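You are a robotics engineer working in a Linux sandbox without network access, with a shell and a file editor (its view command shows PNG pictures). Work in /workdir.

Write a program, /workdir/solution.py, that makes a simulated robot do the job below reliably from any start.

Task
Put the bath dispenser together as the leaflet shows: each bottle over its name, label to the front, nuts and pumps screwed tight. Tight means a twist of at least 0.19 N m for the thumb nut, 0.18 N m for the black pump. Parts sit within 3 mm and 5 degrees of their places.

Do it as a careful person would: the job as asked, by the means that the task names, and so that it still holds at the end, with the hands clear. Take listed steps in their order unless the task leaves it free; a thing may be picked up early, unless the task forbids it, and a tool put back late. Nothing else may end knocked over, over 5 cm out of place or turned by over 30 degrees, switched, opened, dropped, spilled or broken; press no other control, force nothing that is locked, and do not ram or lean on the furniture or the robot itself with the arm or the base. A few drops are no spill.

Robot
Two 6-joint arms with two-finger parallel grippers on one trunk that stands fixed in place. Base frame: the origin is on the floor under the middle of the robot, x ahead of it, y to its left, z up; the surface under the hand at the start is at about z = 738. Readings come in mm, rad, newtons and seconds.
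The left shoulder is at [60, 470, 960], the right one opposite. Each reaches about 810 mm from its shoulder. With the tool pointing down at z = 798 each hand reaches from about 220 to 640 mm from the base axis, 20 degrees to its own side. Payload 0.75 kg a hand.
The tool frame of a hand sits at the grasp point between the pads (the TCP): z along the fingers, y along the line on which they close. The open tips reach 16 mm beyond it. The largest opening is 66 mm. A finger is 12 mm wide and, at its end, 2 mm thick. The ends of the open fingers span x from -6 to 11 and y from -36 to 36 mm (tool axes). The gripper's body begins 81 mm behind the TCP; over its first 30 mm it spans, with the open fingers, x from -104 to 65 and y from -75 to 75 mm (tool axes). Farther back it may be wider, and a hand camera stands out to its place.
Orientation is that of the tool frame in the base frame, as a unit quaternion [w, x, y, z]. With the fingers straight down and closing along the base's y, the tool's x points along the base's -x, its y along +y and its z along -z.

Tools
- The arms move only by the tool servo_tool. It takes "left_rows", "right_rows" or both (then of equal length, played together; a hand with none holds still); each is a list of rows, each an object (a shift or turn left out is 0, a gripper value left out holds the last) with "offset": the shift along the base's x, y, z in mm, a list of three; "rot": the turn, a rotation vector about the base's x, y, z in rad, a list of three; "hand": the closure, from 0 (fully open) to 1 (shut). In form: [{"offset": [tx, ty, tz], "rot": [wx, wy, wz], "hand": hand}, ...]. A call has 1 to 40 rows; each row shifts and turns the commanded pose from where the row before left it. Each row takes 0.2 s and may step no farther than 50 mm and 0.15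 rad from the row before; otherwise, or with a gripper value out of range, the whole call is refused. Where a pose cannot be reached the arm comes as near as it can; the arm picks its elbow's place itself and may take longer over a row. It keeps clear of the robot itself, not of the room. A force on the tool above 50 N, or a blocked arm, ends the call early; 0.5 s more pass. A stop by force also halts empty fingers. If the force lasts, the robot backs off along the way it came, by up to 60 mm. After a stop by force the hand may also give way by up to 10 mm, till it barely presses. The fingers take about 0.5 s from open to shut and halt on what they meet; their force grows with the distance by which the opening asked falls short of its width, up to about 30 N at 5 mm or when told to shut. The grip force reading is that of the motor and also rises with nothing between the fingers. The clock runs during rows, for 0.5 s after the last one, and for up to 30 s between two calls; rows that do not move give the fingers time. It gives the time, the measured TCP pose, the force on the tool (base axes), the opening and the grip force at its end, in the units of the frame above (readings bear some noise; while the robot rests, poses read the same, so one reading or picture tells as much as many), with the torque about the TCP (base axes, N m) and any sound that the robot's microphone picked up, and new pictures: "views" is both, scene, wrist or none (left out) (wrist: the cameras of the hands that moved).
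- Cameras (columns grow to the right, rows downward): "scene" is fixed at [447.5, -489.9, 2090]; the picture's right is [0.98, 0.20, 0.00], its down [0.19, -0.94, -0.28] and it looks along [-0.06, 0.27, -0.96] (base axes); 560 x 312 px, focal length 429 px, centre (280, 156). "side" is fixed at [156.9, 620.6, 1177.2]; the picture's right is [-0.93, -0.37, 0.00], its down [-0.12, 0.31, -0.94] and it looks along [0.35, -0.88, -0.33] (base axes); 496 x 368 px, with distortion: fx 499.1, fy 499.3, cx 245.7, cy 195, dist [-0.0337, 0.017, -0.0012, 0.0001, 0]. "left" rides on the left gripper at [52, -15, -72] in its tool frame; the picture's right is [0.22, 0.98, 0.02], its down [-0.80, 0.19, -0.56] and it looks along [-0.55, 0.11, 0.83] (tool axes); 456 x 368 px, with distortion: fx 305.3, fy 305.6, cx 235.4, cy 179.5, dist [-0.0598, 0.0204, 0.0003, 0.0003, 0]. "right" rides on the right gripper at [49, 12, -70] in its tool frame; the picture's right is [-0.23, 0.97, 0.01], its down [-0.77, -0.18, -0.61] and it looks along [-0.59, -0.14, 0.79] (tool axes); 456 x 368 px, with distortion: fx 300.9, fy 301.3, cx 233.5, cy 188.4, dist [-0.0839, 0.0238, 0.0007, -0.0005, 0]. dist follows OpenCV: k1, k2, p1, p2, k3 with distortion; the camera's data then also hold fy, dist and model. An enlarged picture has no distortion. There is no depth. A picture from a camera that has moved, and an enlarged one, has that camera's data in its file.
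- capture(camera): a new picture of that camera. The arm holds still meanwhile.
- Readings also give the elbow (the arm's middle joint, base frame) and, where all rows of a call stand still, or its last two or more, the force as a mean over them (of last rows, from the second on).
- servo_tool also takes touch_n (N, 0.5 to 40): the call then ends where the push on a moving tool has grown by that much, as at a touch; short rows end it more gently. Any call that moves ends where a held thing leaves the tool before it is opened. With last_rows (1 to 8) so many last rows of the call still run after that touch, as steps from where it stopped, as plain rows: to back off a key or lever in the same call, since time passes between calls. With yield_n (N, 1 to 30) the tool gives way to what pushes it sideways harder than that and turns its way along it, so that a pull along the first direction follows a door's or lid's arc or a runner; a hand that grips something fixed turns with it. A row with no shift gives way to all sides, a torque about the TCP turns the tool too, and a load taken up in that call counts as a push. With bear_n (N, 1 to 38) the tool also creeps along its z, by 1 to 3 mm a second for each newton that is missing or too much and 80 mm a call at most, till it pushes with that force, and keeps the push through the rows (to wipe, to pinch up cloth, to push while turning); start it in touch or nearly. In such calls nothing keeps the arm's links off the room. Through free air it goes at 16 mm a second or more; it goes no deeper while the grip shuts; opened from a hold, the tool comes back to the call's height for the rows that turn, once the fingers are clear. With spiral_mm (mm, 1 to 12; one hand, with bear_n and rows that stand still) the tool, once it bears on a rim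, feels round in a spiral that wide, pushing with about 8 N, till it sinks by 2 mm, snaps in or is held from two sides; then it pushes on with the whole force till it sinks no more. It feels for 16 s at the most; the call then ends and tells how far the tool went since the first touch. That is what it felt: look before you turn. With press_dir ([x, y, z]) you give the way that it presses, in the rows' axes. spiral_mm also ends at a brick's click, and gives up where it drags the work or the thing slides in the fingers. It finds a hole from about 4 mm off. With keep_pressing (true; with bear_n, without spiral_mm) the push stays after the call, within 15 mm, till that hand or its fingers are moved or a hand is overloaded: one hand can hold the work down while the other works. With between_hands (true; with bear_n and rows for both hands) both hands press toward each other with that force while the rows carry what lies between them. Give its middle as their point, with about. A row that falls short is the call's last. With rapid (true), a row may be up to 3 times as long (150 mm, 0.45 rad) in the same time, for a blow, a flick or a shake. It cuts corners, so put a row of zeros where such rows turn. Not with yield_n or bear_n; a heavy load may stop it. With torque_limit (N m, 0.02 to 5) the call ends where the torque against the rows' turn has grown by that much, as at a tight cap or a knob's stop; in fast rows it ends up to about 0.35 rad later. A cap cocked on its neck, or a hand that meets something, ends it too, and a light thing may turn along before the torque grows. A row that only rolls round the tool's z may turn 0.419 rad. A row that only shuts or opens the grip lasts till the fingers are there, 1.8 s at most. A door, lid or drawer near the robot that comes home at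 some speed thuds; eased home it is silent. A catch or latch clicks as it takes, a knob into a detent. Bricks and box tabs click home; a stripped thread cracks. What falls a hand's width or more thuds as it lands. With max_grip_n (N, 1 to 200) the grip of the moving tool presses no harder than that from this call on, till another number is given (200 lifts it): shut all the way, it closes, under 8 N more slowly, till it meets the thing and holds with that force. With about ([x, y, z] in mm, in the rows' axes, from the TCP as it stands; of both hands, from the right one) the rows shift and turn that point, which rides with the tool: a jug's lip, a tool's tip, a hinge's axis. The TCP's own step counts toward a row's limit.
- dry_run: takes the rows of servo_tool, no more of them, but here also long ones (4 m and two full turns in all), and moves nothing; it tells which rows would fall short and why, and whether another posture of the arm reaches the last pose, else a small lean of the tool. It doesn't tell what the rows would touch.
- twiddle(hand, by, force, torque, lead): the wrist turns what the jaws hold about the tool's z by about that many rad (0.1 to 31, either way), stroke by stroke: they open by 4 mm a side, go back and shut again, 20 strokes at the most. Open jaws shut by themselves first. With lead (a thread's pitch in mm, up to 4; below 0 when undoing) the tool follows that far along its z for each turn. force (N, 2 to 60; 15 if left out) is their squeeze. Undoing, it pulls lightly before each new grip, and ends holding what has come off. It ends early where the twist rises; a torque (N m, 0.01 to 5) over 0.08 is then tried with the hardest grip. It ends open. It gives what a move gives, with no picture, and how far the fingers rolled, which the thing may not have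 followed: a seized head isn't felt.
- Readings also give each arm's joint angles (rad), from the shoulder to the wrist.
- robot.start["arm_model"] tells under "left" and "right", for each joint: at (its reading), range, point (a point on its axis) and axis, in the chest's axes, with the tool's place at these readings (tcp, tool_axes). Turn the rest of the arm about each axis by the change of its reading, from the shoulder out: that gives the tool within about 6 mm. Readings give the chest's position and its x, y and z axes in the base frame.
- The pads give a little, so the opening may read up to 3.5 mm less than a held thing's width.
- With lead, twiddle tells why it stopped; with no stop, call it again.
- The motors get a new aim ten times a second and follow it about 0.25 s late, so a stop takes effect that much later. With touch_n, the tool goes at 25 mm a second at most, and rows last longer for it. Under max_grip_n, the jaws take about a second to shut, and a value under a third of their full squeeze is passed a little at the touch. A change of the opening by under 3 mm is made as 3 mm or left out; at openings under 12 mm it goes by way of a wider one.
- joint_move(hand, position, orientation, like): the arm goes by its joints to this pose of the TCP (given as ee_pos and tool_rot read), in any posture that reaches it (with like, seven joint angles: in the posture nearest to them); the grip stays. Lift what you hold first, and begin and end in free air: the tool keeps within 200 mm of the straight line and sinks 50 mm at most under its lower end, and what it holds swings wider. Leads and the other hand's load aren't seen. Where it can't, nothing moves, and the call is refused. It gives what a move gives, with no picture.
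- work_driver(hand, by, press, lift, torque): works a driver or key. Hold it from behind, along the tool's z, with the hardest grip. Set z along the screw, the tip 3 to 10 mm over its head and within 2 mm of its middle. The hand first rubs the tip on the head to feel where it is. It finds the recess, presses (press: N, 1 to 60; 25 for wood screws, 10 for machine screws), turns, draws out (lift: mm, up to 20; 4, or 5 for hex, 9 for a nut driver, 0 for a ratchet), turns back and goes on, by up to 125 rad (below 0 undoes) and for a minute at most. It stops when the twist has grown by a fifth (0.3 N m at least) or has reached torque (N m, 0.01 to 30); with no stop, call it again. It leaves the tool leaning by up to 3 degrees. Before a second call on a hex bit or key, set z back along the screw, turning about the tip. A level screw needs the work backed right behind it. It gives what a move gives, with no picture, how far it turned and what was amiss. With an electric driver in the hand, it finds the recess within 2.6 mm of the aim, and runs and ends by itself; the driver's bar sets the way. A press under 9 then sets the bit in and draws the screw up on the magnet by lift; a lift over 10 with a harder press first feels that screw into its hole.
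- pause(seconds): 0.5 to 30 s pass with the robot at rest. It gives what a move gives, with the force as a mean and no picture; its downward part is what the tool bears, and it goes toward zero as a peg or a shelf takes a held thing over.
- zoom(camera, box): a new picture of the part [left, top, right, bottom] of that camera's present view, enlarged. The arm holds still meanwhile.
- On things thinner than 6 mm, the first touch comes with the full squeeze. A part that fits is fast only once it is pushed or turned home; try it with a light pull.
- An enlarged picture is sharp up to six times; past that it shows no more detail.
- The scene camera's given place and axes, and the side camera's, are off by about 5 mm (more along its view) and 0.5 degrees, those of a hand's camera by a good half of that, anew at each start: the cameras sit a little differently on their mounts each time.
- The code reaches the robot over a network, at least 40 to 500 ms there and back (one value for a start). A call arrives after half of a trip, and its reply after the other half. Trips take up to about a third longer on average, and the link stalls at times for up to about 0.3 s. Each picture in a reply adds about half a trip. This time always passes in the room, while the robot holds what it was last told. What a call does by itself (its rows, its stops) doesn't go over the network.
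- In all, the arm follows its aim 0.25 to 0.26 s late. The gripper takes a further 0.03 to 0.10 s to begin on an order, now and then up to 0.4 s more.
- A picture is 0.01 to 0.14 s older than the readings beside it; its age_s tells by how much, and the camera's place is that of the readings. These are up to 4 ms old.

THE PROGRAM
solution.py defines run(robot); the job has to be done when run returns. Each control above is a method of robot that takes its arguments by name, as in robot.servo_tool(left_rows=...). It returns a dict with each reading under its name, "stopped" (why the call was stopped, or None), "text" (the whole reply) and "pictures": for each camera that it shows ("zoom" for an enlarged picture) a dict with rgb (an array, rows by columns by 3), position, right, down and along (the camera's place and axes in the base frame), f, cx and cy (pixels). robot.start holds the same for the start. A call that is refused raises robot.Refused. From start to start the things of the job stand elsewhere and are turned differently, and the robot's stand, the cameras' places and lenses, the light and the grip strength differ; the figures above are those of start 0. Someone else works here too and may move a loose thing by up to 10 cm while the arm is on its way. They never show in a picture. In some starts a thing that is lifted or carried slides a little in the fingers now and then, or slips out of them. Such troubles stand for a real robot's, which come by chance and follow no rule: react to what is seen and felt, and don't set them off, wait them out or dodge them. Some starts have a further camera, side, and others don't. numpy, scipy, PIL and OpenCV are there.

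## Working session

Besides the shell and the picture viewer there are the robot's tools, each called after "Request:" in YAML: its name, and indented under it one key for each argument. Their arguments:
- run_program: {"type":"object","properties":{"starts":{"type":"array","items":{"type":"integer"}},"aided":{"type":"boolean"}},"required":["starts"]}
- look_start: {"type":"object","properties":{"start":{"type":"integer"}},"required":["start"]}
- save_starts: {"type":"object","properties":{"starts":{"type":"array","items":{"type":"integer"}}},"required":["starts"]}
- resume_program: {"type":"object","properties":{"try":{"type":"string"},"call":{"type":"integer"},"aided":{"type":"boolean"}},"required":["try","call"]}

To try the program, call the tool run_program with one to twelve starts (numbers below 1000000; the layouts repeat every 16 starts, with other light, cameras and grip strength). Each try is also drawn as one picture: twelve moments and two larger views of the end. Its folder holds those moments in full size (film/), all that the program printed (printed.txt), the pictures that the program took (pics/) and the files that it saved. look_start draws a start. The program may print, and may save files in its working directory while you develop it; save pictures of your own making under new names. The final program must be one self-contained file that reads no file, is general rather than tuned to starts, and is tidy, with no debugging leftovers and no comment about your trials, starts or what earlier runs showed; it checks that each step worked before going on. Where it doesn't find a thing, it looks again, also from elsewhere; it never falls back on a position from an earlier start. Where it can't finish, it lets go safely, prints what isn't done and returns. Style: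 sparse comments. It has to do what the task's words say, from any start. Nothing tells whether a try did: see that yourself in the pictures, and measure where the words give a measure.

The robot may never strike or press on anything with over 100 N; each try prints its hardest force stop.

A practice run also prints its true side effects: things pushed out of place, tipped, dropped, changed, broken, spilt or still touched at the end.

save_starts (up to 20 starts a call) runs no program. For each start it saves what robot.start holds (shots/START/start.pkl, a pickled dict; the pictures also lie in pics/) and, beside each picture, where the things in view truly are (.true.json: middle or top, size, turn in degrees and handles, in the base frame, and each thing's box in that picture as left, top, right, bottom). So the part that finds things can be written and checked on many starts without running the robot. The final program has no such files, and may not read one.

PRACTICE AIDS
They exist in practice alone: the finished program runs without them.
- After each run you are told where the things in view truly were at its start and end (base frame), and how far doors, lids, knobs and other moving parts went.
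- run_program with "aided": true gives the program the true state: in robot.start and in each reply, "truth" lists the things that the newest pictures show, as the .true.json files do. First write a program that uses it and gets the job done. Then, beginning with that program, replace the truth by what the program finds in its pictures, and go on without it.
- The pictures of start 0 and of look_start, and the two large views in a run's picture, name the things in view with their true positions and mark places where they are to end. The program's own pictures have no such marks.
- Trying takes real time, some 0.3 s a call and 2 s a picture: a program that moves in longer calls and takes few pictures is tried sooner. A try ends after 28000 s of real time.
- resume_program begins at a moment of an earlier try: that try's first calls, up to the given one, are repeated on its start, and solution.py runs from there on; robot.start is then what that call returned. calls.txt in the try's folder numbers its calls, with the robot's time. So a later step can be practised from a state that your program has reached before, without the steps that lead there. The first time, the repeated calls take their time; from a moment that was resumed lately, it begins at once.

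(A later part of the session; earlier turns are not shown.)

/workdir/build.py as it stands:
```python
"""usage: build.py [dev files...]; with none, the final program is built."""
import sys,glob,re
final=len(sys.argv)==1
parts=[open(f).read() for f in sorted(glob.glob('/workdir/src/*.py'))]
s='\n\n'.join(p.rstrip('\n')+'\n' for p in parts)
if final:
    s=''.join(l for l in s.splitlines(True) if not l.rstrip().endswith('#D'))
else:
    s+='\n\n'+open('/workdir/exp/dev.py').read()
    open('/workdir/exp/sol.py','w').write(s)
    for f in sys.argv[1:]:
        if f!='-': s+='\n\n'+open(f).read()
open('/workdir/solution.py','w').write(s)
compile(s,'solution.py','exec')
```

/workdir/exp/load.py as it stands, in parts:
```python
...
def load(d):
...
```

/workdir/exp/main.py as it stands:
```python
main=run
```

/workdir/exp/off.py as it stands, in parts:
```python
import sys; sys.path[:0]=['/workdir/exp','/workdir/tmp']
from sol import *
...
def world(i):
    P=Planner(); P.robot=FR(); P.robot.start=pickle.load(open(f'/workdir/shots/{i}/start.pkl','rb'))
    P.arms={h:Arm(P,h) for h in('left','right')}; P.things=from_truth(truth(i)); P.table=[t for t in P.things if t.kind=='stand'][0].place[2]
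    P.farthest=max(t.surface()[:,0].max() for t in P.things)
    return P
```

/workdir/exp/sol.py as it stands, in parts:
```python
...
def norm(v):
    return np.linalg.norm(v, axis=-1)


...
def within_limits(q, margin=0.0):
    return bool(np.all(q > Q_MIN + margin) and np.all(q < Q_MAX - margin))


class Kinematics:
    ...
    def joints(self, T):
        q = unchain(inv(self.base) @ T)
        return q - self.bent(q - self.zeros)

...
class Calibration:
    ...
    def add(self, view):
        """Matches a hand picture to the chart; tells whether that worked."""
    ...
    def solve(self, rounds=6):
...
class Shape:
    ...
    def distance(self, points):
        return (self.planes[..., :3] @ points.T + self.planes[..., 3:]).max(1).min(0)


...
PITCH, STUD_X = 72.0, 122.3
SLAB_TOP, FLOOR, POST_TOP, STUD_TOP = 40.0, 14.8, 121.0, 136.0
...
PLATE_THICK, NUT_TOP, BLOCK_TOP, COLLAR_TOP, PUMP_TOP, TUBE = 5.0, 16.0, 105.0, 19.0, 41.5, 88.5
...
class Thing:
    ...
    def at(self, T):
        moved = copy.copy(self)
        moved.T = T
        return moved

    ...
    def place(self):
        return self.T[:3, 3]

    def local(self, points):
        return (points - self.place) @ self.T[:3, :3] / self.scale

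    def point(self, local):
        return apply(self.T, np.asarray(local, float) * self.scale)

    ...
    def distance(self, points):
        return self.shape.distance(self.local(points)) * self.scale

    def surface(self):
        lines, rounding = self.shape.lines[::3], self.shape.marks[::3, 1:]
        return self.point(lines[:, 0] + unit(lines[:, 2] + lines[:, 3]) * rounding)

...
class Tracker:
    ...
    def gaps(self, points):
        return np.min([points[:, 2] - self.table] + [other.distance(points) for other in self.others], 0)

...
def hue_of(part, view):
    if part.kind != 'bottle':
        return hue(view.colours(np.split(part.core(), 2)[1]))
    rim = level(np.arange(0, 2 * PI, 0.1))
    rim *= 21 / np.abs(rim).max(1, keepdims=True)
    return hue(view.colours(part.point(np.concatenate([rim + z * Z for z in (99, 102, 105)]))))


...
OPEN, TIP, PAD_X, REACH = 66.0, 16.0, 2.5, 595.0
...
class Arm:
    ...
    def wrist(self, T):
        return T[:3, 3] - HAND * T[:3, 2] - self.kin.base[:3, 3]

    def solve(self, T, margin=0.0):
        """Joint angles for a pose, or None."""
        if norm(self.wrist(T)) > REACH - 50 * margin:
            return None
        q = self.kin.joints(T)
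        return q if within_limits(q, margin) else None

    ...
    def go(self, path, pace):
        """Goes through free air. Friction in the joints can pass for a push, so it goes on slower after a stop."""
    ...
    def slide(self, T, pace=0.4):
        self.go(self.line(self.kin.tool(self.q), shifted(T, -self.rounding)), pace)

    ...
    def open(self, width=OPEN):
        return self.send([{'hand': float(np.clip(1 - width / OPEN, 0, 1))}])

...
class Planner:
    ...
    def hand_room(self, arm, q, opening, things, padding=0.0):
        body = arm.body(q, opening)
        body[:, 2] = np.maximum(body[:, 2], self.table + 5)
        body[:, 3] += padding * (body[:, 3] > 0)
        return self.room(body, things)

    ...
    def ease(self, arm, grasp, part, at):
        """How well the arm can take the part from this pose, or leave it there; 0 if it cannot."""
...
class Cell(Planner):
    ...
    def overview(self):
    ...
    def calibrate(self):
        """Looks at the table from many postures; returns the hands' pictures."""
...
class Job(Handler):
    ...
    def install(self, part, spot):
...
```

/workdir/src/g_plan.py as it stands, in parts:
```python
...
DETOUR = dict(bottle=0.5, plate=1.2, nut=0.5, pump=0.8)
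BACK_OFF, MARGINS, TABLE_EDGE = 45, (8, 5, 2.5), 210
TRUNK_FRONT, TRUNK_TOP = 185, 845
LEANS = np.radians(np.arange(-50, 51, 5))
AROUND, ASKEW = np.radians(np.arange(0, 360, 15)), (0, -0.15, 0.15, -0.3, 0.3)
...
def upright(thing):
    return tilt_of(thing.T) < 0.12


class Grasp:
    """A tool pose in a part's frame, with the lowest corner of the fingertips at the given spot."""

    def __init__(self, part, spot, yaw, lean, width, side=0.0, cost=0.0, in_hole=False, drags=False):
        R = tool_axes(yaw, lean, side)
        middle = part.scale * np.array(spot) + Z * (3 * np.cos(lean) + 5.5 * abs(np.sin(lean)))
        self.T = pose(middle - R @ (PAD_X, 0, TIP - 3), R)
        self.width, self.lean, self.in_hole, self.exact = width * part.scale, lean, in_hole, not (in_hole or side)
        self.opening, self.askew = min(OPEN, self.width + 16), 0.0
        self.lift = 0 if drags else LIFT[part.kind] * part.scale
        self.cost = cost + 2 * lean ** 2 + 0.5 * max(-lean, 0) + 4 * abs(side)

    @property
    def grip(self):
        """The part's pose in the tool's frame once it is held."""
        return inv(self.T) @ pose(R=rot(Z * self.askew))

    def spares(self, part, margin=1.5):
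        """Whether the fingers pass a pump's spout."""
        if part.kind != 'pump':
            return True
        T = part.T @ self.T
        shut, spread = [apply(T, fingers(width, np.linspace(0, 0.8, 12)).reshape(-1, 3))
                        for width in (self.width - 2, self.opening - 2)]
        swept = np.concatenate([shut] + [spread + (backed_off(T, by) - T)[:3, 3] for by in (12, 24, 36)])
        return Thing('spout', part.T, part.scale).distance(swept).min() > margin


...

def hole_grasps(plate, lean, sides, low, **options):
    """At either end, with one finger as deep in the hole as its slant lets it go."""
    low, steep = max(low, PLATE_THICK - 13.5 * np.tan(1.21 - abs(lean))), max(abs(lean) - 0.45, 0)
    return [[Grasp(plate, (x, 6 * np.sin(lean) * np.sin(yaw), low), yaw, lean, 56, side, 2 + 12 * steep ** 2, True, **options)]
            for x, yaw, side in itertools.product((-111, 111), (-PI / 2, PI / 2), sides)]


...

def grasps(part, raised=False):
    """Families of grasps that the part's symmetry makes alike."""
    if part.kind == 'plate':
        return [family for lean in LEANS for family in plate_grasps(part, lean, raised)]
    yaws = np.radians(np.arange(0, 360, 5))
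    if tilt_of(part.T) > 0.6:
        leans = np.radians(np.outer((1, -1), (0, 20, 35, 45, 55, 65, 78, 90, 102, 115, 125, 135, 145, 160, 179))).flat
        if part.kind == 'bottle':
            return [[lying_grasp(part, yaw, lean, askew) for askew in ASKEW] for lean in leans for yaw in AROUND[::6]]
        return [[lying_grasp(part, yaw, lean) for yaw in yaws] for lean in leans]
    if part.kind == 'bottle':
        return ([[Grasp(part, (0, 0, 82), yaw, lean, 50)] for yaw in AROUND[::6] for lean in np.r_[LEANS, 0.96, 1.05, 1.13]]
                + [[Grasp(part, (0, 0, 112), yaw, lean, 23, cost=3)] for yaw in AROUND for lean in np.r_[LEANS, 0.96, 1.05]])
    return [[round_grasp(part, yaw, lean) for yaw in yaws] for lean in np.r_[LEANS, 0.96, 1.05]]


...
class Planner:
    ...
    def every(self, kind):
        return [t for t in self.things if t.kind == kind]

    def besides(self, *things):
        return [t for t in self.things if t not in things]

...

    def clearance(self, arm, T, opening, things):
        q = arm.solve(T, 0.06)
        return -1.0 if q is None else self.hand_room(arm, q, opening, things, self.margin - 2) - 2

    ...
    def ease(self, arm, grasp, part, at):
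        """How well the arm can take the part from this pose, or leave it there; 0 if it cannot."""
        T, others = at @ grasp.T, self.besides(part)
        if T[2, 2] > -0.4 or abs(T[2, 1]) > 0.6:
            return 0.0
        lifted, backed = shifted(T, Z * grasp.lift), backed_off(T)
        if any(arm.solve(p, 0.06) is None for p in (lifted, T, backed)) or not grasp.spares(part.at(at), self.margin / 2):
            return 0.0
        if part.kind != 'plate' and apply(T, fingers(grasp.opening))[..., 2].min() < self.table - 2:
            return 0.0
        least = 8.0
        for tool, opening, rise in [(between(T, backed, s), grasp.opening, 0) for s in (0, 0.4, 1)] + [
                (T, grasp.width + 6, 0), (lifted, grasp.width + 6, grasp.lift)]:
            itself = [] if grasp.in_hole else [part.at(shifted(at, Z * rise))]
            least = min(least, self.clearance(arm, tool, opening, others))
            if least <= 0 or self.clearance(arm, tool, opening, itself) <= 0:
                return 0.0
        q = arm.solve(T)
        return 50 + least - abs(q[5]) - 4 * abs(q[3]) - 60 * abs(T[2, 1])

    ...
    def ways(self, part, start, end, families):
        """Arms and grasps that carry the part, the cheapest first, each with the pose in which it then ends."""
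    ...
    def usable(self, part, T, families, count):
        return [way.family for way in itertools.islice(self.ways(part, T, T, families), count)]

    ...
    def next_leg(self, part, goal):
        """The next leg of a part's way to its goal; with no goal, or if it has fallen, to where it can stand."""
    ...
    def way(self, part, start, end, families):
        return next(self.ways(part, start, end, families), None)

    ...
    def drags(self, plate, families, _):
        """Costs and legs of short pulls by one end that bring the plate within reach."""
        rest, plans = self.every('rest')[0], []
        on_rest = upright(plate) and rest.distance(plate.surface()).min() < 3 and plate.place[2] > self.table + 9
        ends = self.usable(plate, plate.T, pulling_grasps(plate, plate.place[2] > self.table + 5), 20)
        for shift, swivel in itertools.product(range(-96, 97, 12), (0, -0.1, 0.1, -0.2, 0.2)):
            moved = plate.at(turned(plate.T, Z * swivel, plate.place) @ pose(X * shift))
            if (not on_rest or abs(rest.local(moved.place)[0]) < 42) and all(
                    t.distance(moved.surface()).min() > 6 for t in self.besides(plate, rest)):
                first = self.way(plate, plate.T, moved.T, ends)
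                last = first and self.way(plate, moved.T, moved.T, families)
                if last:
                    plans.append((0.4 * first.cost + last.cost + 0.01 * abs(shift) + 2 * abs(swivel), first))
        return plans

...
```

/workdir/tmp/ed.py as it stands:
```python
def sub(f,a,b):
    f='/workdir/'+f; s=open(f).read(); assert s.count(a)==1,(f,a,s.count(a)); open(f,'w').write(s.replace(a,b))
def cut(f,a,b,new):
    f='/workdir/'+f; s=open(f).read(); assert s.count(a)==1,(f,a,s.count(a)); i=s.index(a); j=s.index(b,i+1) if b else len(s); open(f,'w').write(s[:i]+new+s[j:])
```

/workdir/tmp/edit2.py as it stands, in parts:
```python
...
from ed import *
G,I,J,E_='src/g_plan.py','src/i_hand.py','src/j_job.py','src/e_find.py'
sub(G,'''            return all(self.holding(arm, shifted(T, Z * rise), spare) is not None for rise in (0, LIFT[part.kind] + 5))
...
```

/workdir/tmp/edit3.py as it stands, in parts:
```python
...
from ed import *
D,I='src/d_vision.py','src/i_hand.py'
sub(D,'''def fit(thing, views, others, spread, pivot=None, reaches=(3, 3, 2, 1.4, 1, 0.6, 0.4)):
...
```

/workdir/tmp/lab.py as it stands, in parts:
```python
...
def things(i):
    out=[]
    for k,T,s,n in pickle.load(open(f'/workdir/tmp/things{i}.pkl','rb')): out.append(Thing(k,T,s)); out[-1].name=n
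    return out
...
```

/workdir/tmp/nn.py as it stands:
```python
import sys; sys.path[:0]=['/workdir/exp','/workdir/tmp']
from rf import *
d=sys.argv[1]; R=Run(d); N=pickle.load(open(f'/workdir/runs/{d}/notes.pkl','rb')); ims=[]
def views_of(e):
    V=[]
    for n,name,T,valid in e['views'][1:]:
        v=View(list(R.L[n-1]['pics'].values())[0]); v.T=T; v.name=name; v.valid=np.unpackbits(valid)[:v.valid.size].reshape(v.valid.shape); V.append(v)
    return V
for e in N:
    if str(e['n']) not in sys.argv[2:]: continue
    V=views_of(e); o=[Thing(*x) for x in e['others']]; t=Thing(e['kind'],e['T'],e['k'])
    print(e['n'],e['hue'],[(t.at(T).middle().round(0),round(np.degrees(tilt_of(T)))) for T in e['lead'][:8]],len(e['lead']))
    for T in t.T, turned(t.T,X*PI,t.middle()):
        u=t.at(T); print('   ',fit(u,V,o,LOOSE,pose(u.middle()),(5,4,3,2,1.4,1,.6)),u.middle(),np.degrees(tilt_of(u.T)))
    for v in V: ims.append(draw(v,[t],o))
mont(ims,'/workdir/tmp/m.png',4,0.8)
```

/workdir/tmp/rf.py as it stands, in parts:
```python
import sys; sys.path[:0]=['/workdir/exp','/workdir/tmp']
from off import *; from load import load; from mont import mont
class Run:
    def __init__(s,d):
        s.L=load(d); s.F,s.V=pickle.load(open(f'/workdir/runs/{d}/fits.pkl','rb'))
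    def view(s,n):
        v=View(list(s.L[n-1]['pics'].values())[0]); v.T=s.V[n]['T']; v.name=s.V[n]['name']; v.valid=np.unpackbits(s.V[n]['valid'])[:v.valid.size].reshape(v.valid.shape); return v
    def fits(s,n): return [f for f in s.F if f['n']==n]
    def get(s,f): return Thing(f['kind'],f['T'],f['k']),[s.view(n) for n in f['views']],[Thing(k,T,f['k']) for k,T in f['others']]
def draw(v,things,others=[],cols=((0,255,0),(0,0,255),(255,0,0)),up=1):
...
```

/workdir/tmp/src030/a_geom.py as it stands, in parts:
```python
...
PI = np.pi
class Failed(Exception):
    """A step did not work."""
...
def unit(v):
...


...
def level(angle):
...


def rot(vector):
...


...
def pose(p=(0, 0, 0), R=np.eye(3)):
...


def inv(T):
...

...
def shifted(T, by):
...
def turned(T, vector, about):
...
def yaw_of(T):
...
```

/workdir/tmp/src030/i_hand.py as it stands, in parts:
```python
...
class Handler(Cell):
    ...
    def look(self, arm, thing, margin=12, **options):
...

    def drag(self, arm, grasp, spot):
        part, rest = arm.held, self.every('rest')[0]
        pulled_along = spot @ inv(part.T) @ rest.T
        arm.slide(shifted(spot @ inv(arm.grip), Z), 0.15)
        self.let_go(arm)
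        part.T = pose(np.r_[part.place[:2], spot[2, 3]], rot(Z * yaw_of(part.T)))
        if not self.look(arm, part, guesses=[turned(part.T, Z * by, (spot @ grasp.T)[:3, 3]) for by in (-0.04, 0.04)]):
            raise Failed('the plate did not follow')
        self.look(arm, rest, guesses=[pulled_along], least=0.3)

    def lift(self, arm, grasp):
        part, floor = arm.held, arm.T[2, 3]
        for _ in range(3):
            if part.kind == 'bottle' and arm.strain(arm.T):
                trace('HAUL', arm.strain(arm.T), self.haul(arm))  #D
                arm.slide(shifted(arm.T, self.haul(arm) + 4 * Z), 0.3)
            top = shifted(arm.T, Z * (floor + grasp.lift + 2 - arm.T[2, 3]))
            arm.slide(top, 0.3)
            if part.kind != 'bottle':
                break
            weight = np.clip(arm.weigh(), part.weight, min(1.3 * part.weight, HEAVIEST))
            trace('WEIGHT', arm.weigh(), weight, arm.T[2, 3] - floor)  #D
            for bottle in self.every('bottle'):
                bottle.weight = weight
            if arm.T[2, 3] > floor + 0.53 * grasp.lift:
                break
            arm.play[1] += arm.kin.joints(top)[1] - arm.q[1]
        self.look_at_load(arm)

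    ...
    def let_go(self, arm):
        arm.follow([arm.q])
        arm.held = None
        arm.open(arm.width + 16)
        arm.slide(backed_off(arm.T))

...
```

```bash
cd /workdir && cat > /tmp/e6.py <<'EOF'
import sys; sys.path[:0]=['/workdir/tmp']
from ed import *
cut('src/g_plan.py', "def hole_grasps(", "def grasps(", '''def in_plate_hole(x, yaw, lean, low):
    """The spot for fingertips in one of the plate's holes, no deeper than their slant lets them go."""
    return X * x + 6 * np.sin(lean) * level(yaw) + Z * max(low, PLATE_THICK - 13.5 * np.tan(1.21 - abs(lean)))


def plate_grasps(plate, lean, raised):
    """By its sides near the middle, or at one end with a finger in the hole."""
    sides, low, steep = (0, -0.13, 0.13) if raised else (0,), -5 if raised else 0.5, max(abs(lean) - 0.45, 0)
    spots = [(x, 0) for x in (0, -16, 16, -26, 26, 36, -44, 44)] + [(-36, by * side) for side in sides for by in (1, 2)]
    return ([[Grasp(plate, (x * np.cos(yaw), 0, low), yaw, lean, 44, side, abs(x) / 120 + 1.8 * (side != 0)) for yaw in (0, PI)]
             for x, side in dict.fromkeys(spots)]
            + [[Grasp(plate, in_plate_hole(x, yaw, lean, low), yaw, lean, 56, side, 2 + 12 * steep ** 2, in_hole=True)]
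               for x, yaw, side in itertools.product((-111, 111), (-PI / 2, PI / 2), sides) if steep < 0.3])


def pulling_grasps(plate, raised):
    """By its sides near one end, or with the shut fingers hooked into a hole."""
    sides, low = (0, -0.15, 0.15) if raised else (0,), -2 if raised else 0.5
    return ([[Grasp(plate, (-x * np.cos(yaw), 0, low), yaw, lean, 44, side, drags=True)]
             for x, yaw, lean, side in itertools.product((100, 124), (0, PI), LEANS, sides)]
            + [[Grasp(plate, in_plate_hole(x, yaw, lean, low), yaw, lean, 0, cost=2, in_hole=True, drags=True)]
               for x, yaw, lean in itertools.product((-PITCH, PITCH), AROUND, (-0.7, -0.4, 0, 0.4, 0.7, 0.85, 0.98))])


''')
sub('src/g_plan.py', "self.opening, self.askew = min(OPEN, self.width + 16), 0.0", "self.opening, self.askew = opening_for(self.width), 0.0")
sub('src/g_plan.py', "class Grasp:\n", '''def opening_for(width):
    return min(OPEN, width + 16) if width > 3 else 0.0


class Grasp:
''')
cut('src/g_plan.py', "        rest, plans = self.every('rest')[0], []", "                first = self.way(plate, plate.T, moved.T, ends)", '''        def gaps(thing):
            return np.array([other.distance(thing.surface()).min() for other in self.besides(plate)])

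        rest, raised, plans = self.every('rest')[0], plate.place[2] > self.table + 9, []
        on_rest = raised and upright(plate) and rest.distance(plate.surface()).min() < 4
        ends, needed = self.usable(plate, plate.T, pulling_grasps(plate, raised), 40), np.minimum(gaps(plate) - 2, 6)
        for shift, swivel in itertools.product(range(-132, 133, 12), (0, -0.1, 0.1, -0.2, 0.2)):
            moved = plate.at(turned(plate.T, Z * swivel, plate.place) @ pose(X * shift))
            if (not on_rest or abs(rest.local(moved.place)[0]) < 42) and np.all(gaps(moved) > needed):
''')
cut('src/i_hand.py', "    def drag(", "    def lift(", '''    def drag(self, arm, grasp, spot):
        part, rest, goal = arm.held, self.every('rest')[0], spot @ inv(arm.grip)
        pulled_along, slack = spot @ inv(part.T) @ rest.T, 7 * unit(part.place - spot[:3, 3]) * (grasp.width == 0)
        arm.held = part if grasp.width else None
        arm.slide(shifted(goal, Z * (grasp.width > 0)), 0.15)
        T, pivot = arm.T @ arm.grip, arm.T[:3, 3]
        self.let_go(arm)
        part.T = pose(np.r_[T[:2, 3], spot[2, 3]] + slack, rot(Z * yaw_of(T)))
        if not self.look(arm, part, guesses=[turned(part.T, Z * by, pivot) for by in np.linspace(-0.14, 0.14, 8)]):
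            raise Failed('the plate did not follow')
        self.look(arm, rest, guesses=[pulled_along], least=0.3)

''')
sub('src/i_hand.py', "arm.open(arm.width + 16)", "arm.open(opening_for(arm.width))")
EOF
python3 /tmp/e6.py && python3 build.py - && grep -n "def tool_axes" -A8 src/a_geom.py && cat > tmp/pl2.py <<'EOF'
import sys; sys.path[:0]=['/workdir/exp','/workdir/tmp']
from off import *
def cases():
    yield pickle.load(open('/workdir/tmp/p1015.pkl','rb'))
    for d in '031_start138','031_start143':
        e=pickle.load(open(f'/workdir/runs/{d}/notes.pkl','rb'))[-1]; yield e['T'],e['k'],e['others']
for T,k,o in cases():
  P=world(7); t=Thing('plate',T,k); P.things=[Thing(*x) for x in o]+[t]; P.table=P.things[0].place[2]; S=P.things[0]; P.farthest=t.surface()[:,0].max(); print('--')
  for leg in range(4):
    t0=time.time()
    try: w=P.next_leg(t,pose(S.point((0,0,POST_TOP)),S.T[:3,:3]))
    except Failed as e:
        print(e,round(time.time()-t0),[(w.arm.name,round(w.grasp.lean,2),w.grasp.width) for w in P.ways(t,t.T,t.T,pulling_grasps(t,False))][:9]); break
    print(w.arm.name,np.degrees(w.grasp.lean).round(),w.grasp.in_hole,w.grasp.width,w.grasp.lift,w.end[:3,3].round(),np.degrees(yaw_of(w.end)).round(),P.margin,round(time.time()-t0)); t.T=w.end
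    if t.place[2]>830: break
EOF
python3 tmp/pl2.py
```

```text
100:def tool_axes(yaw, lean=0.0, side=0.0):
101-    """Fingers down, then leaned so that they point along yaw; side leans them across it."""
102-    return rot(Z * yaw) @ rot(-Y * lean) @ rot(X * side) @ np.diag([-1.0, 1, -1])
103-
104-
105-# ---------------------------------------------------------------- kinematics
106-
107-SHOULDER, UPPER_ARM = np.array([60, 470, 960.0]), np.array([59.55, 0, 300])
108-FOREARM, HAND = 300.0, 199.8
--
the plate is out of reach 1 []
--
the plate is out of reach 4 [('right', np.float64(0.61), np.float64(46.23353139427973))]
--
the plate is out of reach 5 []
```

```bash
cd /workdir && cat > tmp/pl4.py <<'EOF'
import sys; sys.path[:0]=['/workdir/exp','/workdir/tmp']
from off import *
def cases():
    yield pickle.load(open('/workdir/tmp/p1015.pkl','rb'))
    for d in '031_start138','031_start143':
        e=pickle.load(open(f'/workdir/runs/{d}/notes.pkl','rb'))[-1]; yield e['T'],e['k'],e['others']
for T,k,o in cases():
  P=world(7); t=Thing('plate',T,k); P.things=[Thing(*x) for x in o]+[t]; P.table=P.things[0].place[2]; P.farthest=t.surface()[:,0].max(); print('--'); P.margin=2.5; R=[]
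  for f in pulling_grasps(t,False):
    g=f[0]
    if g.width: continue
    for a in P.arms.values():
        T=t.T@g.T; W=norm(a.wrist(T))
        if W<600:
            q=a.kin.joints(T); R.append((round(min(P.hand_room(a,q,0,[x]) for x in P.besides(t)),1),a.name,round(g.lean,2),W.round(),within_limits(q,.06),min(P.besides(t),key=lambda x:P.hand_room(a,q,0,[x])).kind,round(P.hand_room(a,q,0,[]),1),P.ease(a,g,t,t.T),T[:3,3].round()))
  for r in sorted(R,key=lambda r:-r[0])[:5]: print(*r)
EOF
python3 tmp/pl4.py
```

```text
--
5.6 left 0.98 597.0 False rest 8.8 0.0 [696. 127. 767.]
5.3 left 0.98 590.0 False rest 8.8 0.0 [696. 128. 767.]
5.1 left 0.98 598.0 False rest 8.9 0.0 [697. 129. 767.]
--
5.0 right 0.7 582.0 False stand 5.0 0.0 [644. -87. 750.]
5.0 right 0.85 564.0 False stand 5.0 0.0 [643. -87. 749.]
5.0 right 0.7 600.0 False stand 5.0 0.0 [644. -87. 750.]
5.0 right -0.7 578.0 False stand 5.0 0.0 [642. -90. 747.]
5.0 right -0.7 597.0 False stand 5.0 0.0 [643. -90. 747.]
--
5.0 right 0.7 597.0 False stand 5.0 0.0 [534. -54. 755.]
5.0 right 0.85 596.0 False stand 5.0 0.0 [534. -55. 755.]
5.0 right -0.7 596.0 False stand 5.0 0.0 [535. -58. 752.]
5.0 left -0.7 585.0 False stand 5.0 0.0 [558.  85. 752.]
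5.0 left 0.7 586.0 False stand 5.0 0.0 [558.  82. 755.]
```

```bash
cd /workdir && sed -n 105,164p src/a_geom.py; sed -i 's/T\[:3,3\].round()))/q.round(2)))/; s/\[:5\]: print/[:8]: print/' tmp/pl4.py && python3 tmp/pl4.py
```

```text
# ---------------------------------------------------------------- kinematics

SHOULDER, UPPER_ARM = np.array([60, 470, 960.0]), np.array([59.55, 0, 300])
FOREARM, HAND = 300.0, 199.8
BEND = np.arctan2(UPPER_ARM[0], UPPER_ARM[2])
FLANGE = np.array([[0, 0, 1], [0, 1, 0], [-1, 0, 0.0]])
Q_MIN = np.array([-2.0, -1.2, 0.42, -2.0, 0.2, -2.98])
Q_MAX = np.array([2.0, 1.17, 2.75, 2.0, 2.12, 2.98])


def chain(q):
    """Tool pose, elbow and wrist relative to the shoulder."""
    waist = rot(Z * q[0])
    elbow = waist @ rot(Y * q[1]) @ UPPER_ARM
    R = waist @ rot(Y * (q[1] + q[2] - PI / 2))
    wrist = elbow + R[:, 0] * FOREARM
    R = R @ rot(X * q[3]) @ rot(Y * q[4]) @ rot(X * q[5])
    return pose(wrist + R[:, 0] * HAND, R @ FLANGE), elbow, wrist


def unchain(T):
    """Joint angles for a tool pose relative to the shoulder; too far gives a straight arm."""
    wrist = T[:3, 3] - T[:3, 2] * HAND
    upper = norm(UPPER_ARM)
    fold = np.arccos(np.clip((wrist @ wrist - upper ** 2 - FOREARM ** 2) / (2 * upper * FOREARM), -1, 1))
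    lift = (np.arctan2(norm(wrist[:2]), wrist[2]) - BEND
            - np.arctan2(FOREARM * np.sin(fold), upper + FOREARM * np.cos(fold)))
    M = (rot(Z * heading(wrist)) @ rot(Y * (lift + fold + BEND - PI / 2))).T @ T[:3, :3] @ FLANGE.T
    return np.array([heading(wrist), lift, fold + BEND, np.arctan2(M[1, 0], -M[2, 0]),
                     np.arccos(np.clip(M[0, 0], -1, 1)), np.arctan2(M[0, 1], M[0, 2])])


def within_limits(q, margin=0.0):
    return bool(np.all(q > Q_MIN + margin) and np.all(q < Q_MAX - margin))


class Kinematics:
    """Maps motor readings to true poses. The errors: joint zeros, base tilt and shift, sag, camera mount."""
    SPREAD = np.r_[0.03, 0.01, 0.015, 0.05, 0.03, 0.03, 0.008, 0.008, 1.5, 1.5, 1.5, 0.003, 0.003,
                   3, 3, 3, 0.005, 0.005, 0.005]
    LENS = np.array([50.0, 0, -70])

    def __init__(self, shoulder, errors=np.zeros(19)):
        e = errors * self.SPREAD
        self.shoulder, self.errors, self.zeros, self.sag = shoulder, errors, e[:6], e[11:13]
        self.base = turned(pose(shoulder + e[8:11]), np.r_[e[6:8], 0], shoulder - 127 * Z)
        self.mount = turned(pose(e[13:16]), e[16:19], self.LENS)

    def bent(self, q):
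        pitch = q[1] + q[2] + q[4] * np.cos(q[3])
        return self.zeros + [0, self.sag[0] * np.sin(q[1] + BEND), 0, 0, self.sag[1] * np.sin(pitch), 0]

    def tool(self, q):
        return self.base @ chain(q + self.bent(q))[0]

    def joints(self, T):
        q = unchain(inv(self.base) @ T)
        return q - self.bent(q - self.zeros)

    def as_read(self, q):
--
5.6 left 0.98 597.0 False rest 8.8 0.0 [-0.54  1.28  0.53  0.27  0.66 -0.51]
5.3 left 0.98 590.0 False rest 8.8 0.0 [-0.47  1.23  0.65 -0.19  0.54  0.08]
5.1 left 0.98 598.0 False rest 8.9 0.0 [-0.39  1.31  0.51 -0.59  0.69  0.59]
--
5.0 right 0.7 582.0 False stand 5.0 0.0 [ 0.51  1.19  0.76  0.49  0.58 -0.74]
5.0 right 0.85 564.0 False stand 5.0 0.0 [ 0.49  1.15  0.94  0.93  0.4  -1.18]
5.0 right 0.7 600.0 False stand 5.0 0.0 [ 0.46  1.33  0.48  0.6   0.86 -1.01]
5.0 right -0.7 578.0 False stand 5.0 0.0 [0.5  1.18 0.8  0.51 0.56 2.38]
5.0 right -0.7 597.0 False stand 5.0 0.0 [0.45 1.31 0.53 0.61 0.84 2.1 ]
5.0 right 0.7 573.0 False stand 5.0 0.0 [ 0.56  1.15  0.86  0.14  0.44 -0.2 ]
1.0 right 0.85 554.0 False stand 5.0 0.0 [ 0.56  1.1   1.03  0.44  0.17 -0.5 ]
-0.5 right 0.85 586.0 False nut 5.0 0.0 [ 0.43  1.26  0.71  0.91  0.7  -1.33]
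--
5.0 right 0.7 597.0 False stand 5.0 0.0 [ 0.52  1.29  0.54  0.73  1.26 -1.61]
5.0 right 0.85 596.0 False stand 5.0 0.0 [ 0.48  1.32  0.57  0.9   1.26 -1.72]
5.0 right -0.7 596.0 False stand 5.0 0.0 [0.51 1.29 0.55 0.73 1.25 1.52]
5.0 left -0.7 585.0 False stand 5.0 0.0 [-0.46  1.21  0.73 -0.76  1.12 -1.53]
5.0 left 0.7 586.0 False stand 5.0 0.0 [-0.47  1.21  0.72 -0.76  1.13  1.6 ]
2.5 left 0.85 582.0 False stand 2.5 0.0 [-0.43  1.22  0.76 -0.94  1.13  1.74]
1.2 right 0.98 554.0 False stand 1.2 0.0 [ 0.47  1.13  1.03  1.22  0.96 -1.93]
1.2 right 0.98 596.0 False stand 1.2 0.0 [ 0.45  1.36  0.55  1.03  1.29 -1.8 ]
```

```bash
cd /workdir && python3 - <<'EOF'
import pickle,glob,numpy as np
s=pickle.load(open('shots/0/start.pkl','rb')); m=s['arm_model']['right']
print(m.keys() if isinstance(m,dict) else type(m))
for j in m['joints']: print(j['range'])
Q=[]
for f in sorted(glob.glob('runs/0[0-3]*/log.pkl')):
    try: L=pickle.load(open(f,'rb'))
    except Exception: continue
    for e in L:
        r=e.get('r',{})
        for h in 'left','right':
            if h+'_joint angles' in r and h+'_rows' in e.get('args',{}): Q.append((r[h+'_joint angles'][1],f[5:-8],e['n'],h,r[h+'_joint angles'][3],'reach' in r['text']))
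Q.sort(reverse=True); seen=set()
for q in Q:
    if q[1] not in seen: seen.add(q[1]); print(q)
    if len(seen)>10: break
EOF
```

```text
dict_keys(['at', 'range', 'point', 'axis', 'slides', 'tcp', 'tool_axes'])Traceback (most recent call last):
  File "<stdin>", line 4, in <module>
KeyError: 'joints'
```

```bash
cd /workdir && python3 - <<'EOF'
import pickle,glob,numpy as np
s=pickle.load(open('shots/0/start.pkl','rb')); m=s['arm_model']['right']
print(np.array(m['range']))
Q=[]
for f in sorted(glob.glob('runs/0[0-3]*/log.pkl')):
    try: L=pickle.load(open(f,'rb'))
    except Exception: continue
    for e in L:
        if not isinstance(e,dict): continue
        r=e.get('r',{})
        for h in 'left','right':
            if h+'_joint angles' in r and h+'_rows' in e.get('args',{}): Q.append((r[h+'_joint angles'][1],f[5:-8],e.get('n'),h,r[h+'_joint angles'][3],'reach' in r.get('text','')))
Q.sort(key=lambda q:-q[0]); seen=set()
for q in Q:
    if q[1] not in seen: seen.add(q[1]); print(q)
    if len(seen)>10: break
EOF
```

```text
[[-3.05433  3.05433]
 [-1.81514  1.22173]
 [ 0.       0.     ]
 [ 0.03491  3.10669]
 [-3.05433  3.05433]
 [-1.8326   2.19911]
 [-3.05433  3.05433]]
(1.234, '029_start83', 374, 'left', 0.595, False)
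(1.218, '018_start57', 166, 'left', 0.579, False)
(1.211, '018_start26', 124, 'left', 0.578, False)
(1.203, '018_start8', 124, 'left', 0.599, False)
(1.199, '018_start14', 122, 'left', 0.595, False)
(1.197, '018_start1', 164, 'left', 0.494, True)
(1.197, '018_start25', 120, 'left', 0.593, False)
(1.196, '018_start41', 163, 'left', 0.454, False)
(1.192, '018_start9', 122, 'left', 0.618, False)
(1.127, '030_start1014', 736, 'right', 0.942, False)
(1.126, '026_start50', 462, 'right', 0.686, False)
```

```bash
cd /workdir && cat > /tmp/e7.py <<'EOF'
import sys; sys.path[:0]=['/workdir/tmp']
from ed import *
sub('src/g_plan.py', "45, (8, 5, 2.5), 210", "45, (8, 5, 2.5, 2.1), 210")
sub('src/g_plan.py', '''    def clearance(self, arm, T, opening, things):
        q = arm.solve(T, 0.06)
''', '''    def posture(self, arm, T):
        """Joint angles for a pose, or None; only the narrowest margin lets the joints near their limits."""
        return arm.solve(T, 0.06 if self.margin > MARGINS[-1] else 0.01)

    def clearance(self, arm, T, opening, things):
        q = self.posture(arm, T)
''')
sub('src/g_plan.py', "if any(arm.solve(p, 0.06) is None for p in (lifted, T, backed))", "if any(self.posture(arm, p) is None for p in (lifted, T, backed))")
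sub('src/g_plan.py', "(-0.7, -0.4, 0, 0.4, 0.7, 0.85, 0.98)", "(-0.7, -0.4, 0, 0.4, 0.7, 0.8, 1)")
EOF
python3 /tmp/e7.py && python3 build.py - && python3 tmp/pl2.py
```

```text
--
the plate is out of reach 2 []
--
right 46.0 True 0.0 0 [669. -53. 732.] 53.0 2.1 7
right 50.0 False 46.23353139427973 37.82743477713796 [480. -29. 860.] 94.0 2.5 4
--
the plate is out of reach 7 []
```

```bash
cd /workdir && cat > tmp/pl5.py <<'EOF'
import sys; sys.path[:0]=['/workdir/exp','/workdir/tmp']
from off import *
e=pickle.load(open(f'/workdir/runs/031_start143/notes.pkl','rb'))[-1]; T,k,o=e['T'],e['k'],e['others']
P=world(7); t=Thing('plate',T,k); P.things=[Thing(*x) for x in o]+[t]; P.table=P.things[0].place[2]; P.farthest=720; P.margin=2.1
def test(name,G):
  R=[]
  for g in G:
    for a in P.arms.values():
        T=t.T@g.T; q=P.posture(a,T)
        if q is not None: R.append((round(P.hand_room(a,q,g.opening,P.besides(t)),1),a.name,round(g.lean,2),min(P.besides(t),key=lambda x:P.hand_room(a,q,g.opening,[x])).kind,P.ease(a,g,t,t.T),q.round(2),g.T[:3,3].round()))
  print(name,len(R))
  for r in sorted(R,key=lambda r:-r[0])[:3]: print('  ',*r)
test('side',[Grasp(t,(x,0,.5),yaw,lean,44,drags=True) for x in(-132,-124,124,132) for yaw in(0,PI) for lean in LEANS])
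test('hook',[Grasp(t,(x,0,.5),yaw,lean,0,side,in_hole=True,drags=True) for x in(-72,72) for yaw in AROUND for lean in LEANS for side in(0,-.3,.3,-.6,.6)])
test('top',[Grasp(t,(x,0,5),yaw,lean,0,in_hole=True,drags=True) for x in(-122,122) for yaw in AROUND for lean in LEANS])
test('end',[Grasp(t,(x,0,.5),yaw,lean,0,in_hole=True,drags=True) for x in(-148,148) for yaw in AROUND for lean in LEANS])
EOF
python3 tmp/pl5.py; python3 tmp/nn.py 031_start143 399 >/dev/null
```

```text
side 64
   0.4 left -0.79 rest 0.0 [-0.34  1.15  0.88 -0.87  1.15 -1.33] [133.   0.  14.]
   0.4 left -0.7 rest 0.0 [-0.36  1.14  0.87 -0.77  1.13 -1.4 ] [132.   0.  15.]
   0.4 left 0.79 rest 0.0 [-0.34  1.15  0.88 -0.87  1.15  1.8 ] [129.  -0.  17.]
hook 1383
   5.0 right 0.61 stand 33.31395663311754 [ 0.54  1.1   0.92  0.76  0.96 -1.94] [-73.  -1.  18.]
   5.0 right 0.7 stand 33.98910956885669 [ 0.51  1.13  0.9   0.86  1.   -1.99] [-73.  -2.  17.]
   5.0 right -0.7 stand 33.77317996307857 [0.5  1.14 0.89 0.86 1.01 1.14] [-76.  -4.  14.]
top 335
   5.0 right 0.44 stand 48.267278686849075 [ 0.55  0.99  1.05  0.48  0.96 -1.35] [-116.   -1.   22.]
   5.0 right 0.52 stand 47.66125466775121 [ 0.52  0.97  1.1   0.61  0.92 -1.47] [-117.   -1.   22.]
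   5.0 right 0.61 stand 48.33979207210723 [ 0.49  0.97  1.15  0.74  0.9  -1.59] [-118.   -1.   22.]
end 419
   5.0 right 0.7 stand 46.37880246055544 [ 0.43  0.94  1.28  0.9   0.88 -1.8 ] [-143.   -2.   18.]
   5.0 right 0.79 stand 46.984902831834795 [ 0.4   0.95  1.3   1.02  0.9  -1.92] [-144.   -2.   17.]
   5.0 right 0.52 stand 47.03039704179837 [ 0.47  1.02  1.02  0.59  1.1  -1.71] [-140.   -2.   18.]
```

View /workdir/tmp/m.png

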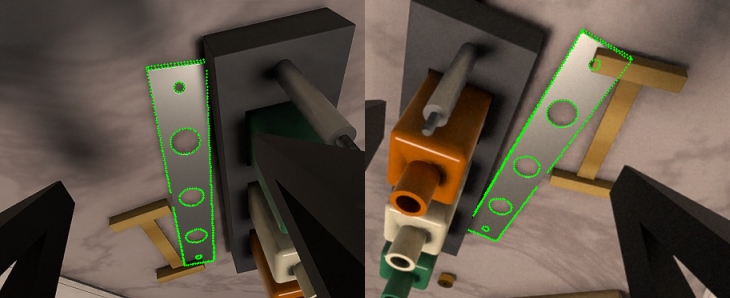

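```bash
cd /workdir && cat > /tmp/e8.py <<'EOF'
import sys; sys.path[:0]=['/workdir/tmp']
from ed import *
cut('src/g_plan.py', "def pulling_grasps(", "def grasps(", '''def pulling_grasps(plate, raised):
    """By its sides near one end, or with the shut fingers hooked into a hole."""
    sides, low = (0, -0.15, 0.15) if raised else (0,), -2 if raised else 0.5
    hooks = itertools.product((-PITCH, PITCH), AROUND, (-0.6, 0, 0.35, 0.6, 0.8, 1), (0, -0.45, 0.45))
    return ([[Grasp(plate, (-x * np.cos(yaw), 0, low), yaw, lean, 44, side, drags=True)]
             for x, yaw, lean, side in itertools.product((100, 124), (0, PI), LEANS, sides)]
            + [[Grasp(plate, in_plate_hole(x, yaw, lean, low), yaw, lean, 0, side, 2, in_hole=True, drags=True)]
               for x, yaw, lean, side in hooks])


''')
EOF
python3 /tmp/e8.py && python3 build.py - && python3 tmp/pl2.py && cat > tmp/mk13.py <<'EOF'
# harness for resume: mk13.py rundir  -> exp/e13.py
import sys,pickle,numpy as np
e=pickle.load(open(f'/workdir/runs/{sys.argv[1]}/notes.pkl','rb'))[-1]
data=[(k,T.round(4).tolist(),float(s)) for k,T,s in e['others']+[(e['kind'],e['T'],e['k'])]]
open('/workdir/exp/e13.py','w').write('DATA=%r\n'%data+'''
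def assemble(self):
    self.calibrate(); self.reference=o=self.overview()
    self.things=[Thing(k,pose(np.array(T)[:3,3],Rotation.from_matrix(np.array(T)[:3,:3]).as_matrix()),s) for k,T,s in DATA]; self.stand=self.things[0]
    for t in self.things: t.hue=hue_of(t,o)
    self.done=self.every('bottle')
    self.install(self.every('plate')[0],(0,0,POST_TOP))
Job.assemble=assemble
_release=Job.release
def release(self):
    _release(self)
    if len(self.mishaps)==2 and not hasattr(self,'gave'): self.gave=1; raise SystemError('GIVEUP')
Job.release=release
''')
EOF
python3 tmp/mk13.py 031_start138 && ./dev.sh exp/e13.py; tail -2 runs/031_start138/calls.txt | cut -c1-100; tail -2 runs/031_start143/calls.txt | cut -c1-100
```

```text
--
the plate is out of reach 3 []
--
right 46.0 True 0.0 0 [669. -53. 732.] 53.0 2.1 9
right 50.0 False 46.23353139427973 37.82743477713796 [480. -29. 860.] 94.0 2.5 5
--
left 34.0 True 0.0 0 [556. 145. 738.] 85.0 8 7
left 20.0 False 40.542269175264224 33.17094750703436 [470.   9. 849.] 85.0 8 0
443 894.9 s servo_tool
444 900.0 s servo_tool
440 887.0 s servo_tool
441 891.9 s servo_tool
```

```bash
cd /workdir && ls && cat dev.sh && cat exp/e13.py | head -80 && wc -l src/*.py
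```

```text
build.py
dev.sh
exp
pics
runs
shots
solution.py
src
start0
tmp
#!/bin/bash
cd /workdir && python3 build.py exp/main.py "$@" exp/devrun.py
DATA=[('stand', [[0.072, 0.9974, -0.0005, 479.669], [-0.9974, 0.072, -0.0002, -29.0583], [-0.0001, 0.0005, 1.0, 732.4105], [0.0, 0.0, 0.0, 1.0]], 1.0507620767369183), ('bottle', [[0.071, 0.9975, -0.0005, 472.7158], [-0.9975, 0.071, -0.0002, 48.2947], [-0.0002, 0.0005, 1.0, 747.9409], [0.0, 0.0, 0.0, 1.0]], 1.0507620769111454), ('bottle', [[0.0663, 0.9978, -0.0006, 484.4783], [-0.9978, 0.0663, -0.0002, -105.8621], [-0.0001, 0.0007, 1.0, 748.0297], [0.0, 0.0, 0.0, 1.0]], 1.0507620770176318), ('bottle', [[0.0711, 0.9975, -0.0003, 478.1325], [-0.9975, 0.0711, -0.0002, -30.7963], [-0.0002, 0.0004, 1.0, 748.0044], [0.0, 0.0, 0.0, 1.0]], 1.0507620767286663), ('block', [[0.8981, -0.4398, -0.0005, 492.353], [0.4398, 0.8981, 0.0003, -346.1835], [0.0003, -0.0005, 1.0, 732.8933], [0.0, 0.0, 0.0, 1.0]], 1.050762079928496), ('pump', [[0.43, 0.9028, -0.0004, 491.915], [-0.9028, 0.43, 0.0003, -346.5852], [0.0005, 0.0002, 1.0, 843.1756], [0.0, 0.0, 0.0, 1.0]], 1.0507620766950405), ('pump', [[0.4321, 0.9018, -0.0004, 562.9973], [-0.9018, 0.4321, 0.0003, -311.7062], [0.0005, 0.0002, 1.0, 843.1953], [0.0, 0.0, 0.0, 1.0]], 1.0507620767392494), ('pump', [[0.4269, 0.9043, -0.0004, 420.8744], [-0.9043, 0.4269, 0.0003, -381.5238], [0.0005, 0.0002, 1.0, 843.1571], [0.0, 0.0, 0.0, 1.0]], 1.050762076715844), ('rest', [[-0.2985, -0.9544, -0.0, 612.5022], [0.9544, -0.2985, 0.0, 43.6194], [-0.0, -0.0, 1.0, 747.3187], [0.0, 0.0, 0.0, 1.0]], 1.1145495380681045), ('nut', [[1.0, 0.0068, 0.0, 401.0265], [-0.0068, 1.0, 0.0, -201.7274], [-0.0, -0.0, 1.0, 732.6595], [0.0, 0.0, 0.0, 1.0]], 1.0507620767284904), ('nut', [[1.0, 0.0037, 0.0, 642.153], [-0.0037, 1.0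, 0.0, -168.0401], [-0.0, -0.0, 1.0, 732.659], [0.0, 0.0, 0.0, 1.0]], 1.0507620766920576), ('plate', [[0.6059, -0.7955, -0.0, 691.2351], [0.7955, 0.6059, 0.0, -24.4811], [-0.0, -0.0, 1.0, 731.9678], [0.0, 0.0, 0.0, 1.0]], 1.050762077142721)]

def assemble(self):
    self.calibrate(); self.reference=o=self.overview()
    self.things=[Thing(k,pose(np.array(T)[:3,3],Rotation.from_matrix(np.array(T)[:3,:3]).as_matrix()),s) for k,T,s in DATA]; self.stand=self.things[0]
    for t in self.things: t.hue=hue_of(t,o)
    self.done=self.every('bottle')
    self.install(self.every('plate')[0],(0,0,POST_TOP))
Job.assemble=assemble
_release=Job.release
def release(self):
    _release(self)
    if len(self.mishaps)==2 and not hasattr(self,'gave'): self.gave=1; raise SystemError('GIVEUP')
Job.release=release
   168 src/a_geom.py
   242 src/b_camera.py
   156 src/c_shapes.py
    66 src/d_vision.py
   270 src/e_find.py
   271 src/f_arm.py
   470 src/g_plan.py
   100 src/h_cell.py
   294 src/i_hand.py
   228 src/j_job.py
  2265 total
```

Request:
resume_program:
  try: "031_start138"
  call: 444
  aided: true

```text
start 138: the program ran to its end; ended at 900 s after 0 calls; force stops 0; side effects: none; picture: runs/032_start138/film.png
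truly, at the start (base frame, mm): shampoo bottle middle [460.0, 174.0, 803.0], turned -77.0 degrees; conditioner bottle middle [568.0, 252.0, 803.0], turned -51.0 degrees; body wash bottle middle [353.0, 199.0, 803.0], turned -23.0 degrees; locking plate middle [616.0, 42.0, 748.0], turned -92.0 degrees; thumb nut middle [401.0, -204.0, 741.0], turned -92.0 degrees; thumb nut middle [642.0, -172.0, 741.0], turned -111.0 degrees; black pump middle [424.0, -391.0, 819.0], turned 26.0 degrees; black pump middle [496.0, -357.0, 819.0], turned 26.0 degrees; black pump middle [567.0, -322.0, 819.0], turned 26.0 degrees; pump block middle [492.0, -349.0, 788.0], turned -64.0 degrees; slate dispenser stand middle [482.0, -32.0, 804.0], turned -86.0 degrees
truly, at the end (base frame, mm): shampoo bottle middle [475.0, 44.0, 817.0], turned -86.0 degrees; conditioner bottle middle [480.0, -33.0, 817.0], turned -86.0 degrees; body wash bottle middle [485.0, -109.0, 817.0], turned -87.0 degrees; locking plate middle [692.0, -28.0, 735.0], turned -128.0 degrees; thumb nut middle [401.0, -204.0, 741.0], turned -92.0 degrees; thumb nut middle [642.0, -172.0, 741.0], turned -111.0 degrees; black pump middle [424.0, -391.0, 819.0], turned 26.0 degrees; black pump middle [496.0, -357.0, 819.0], turned 26.0 degrees; black pump middle [567.0, -322.0, 819.0], turned 26.0 degrees
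ion.py", line 2063, in __init__
    super().__init__(robot)
    ~~~~~~~~~~~~~~~~^^^^^^^
  File "solution.py", line 1670, in __init__
    self.robot, self.scene = robot, View(robot.start['pictures']['scene'])
                                         ~~~~~~~~~~~~~~~~~~~~~~~^^^^^^^^^
KeyError: 'scene'

real 0
```

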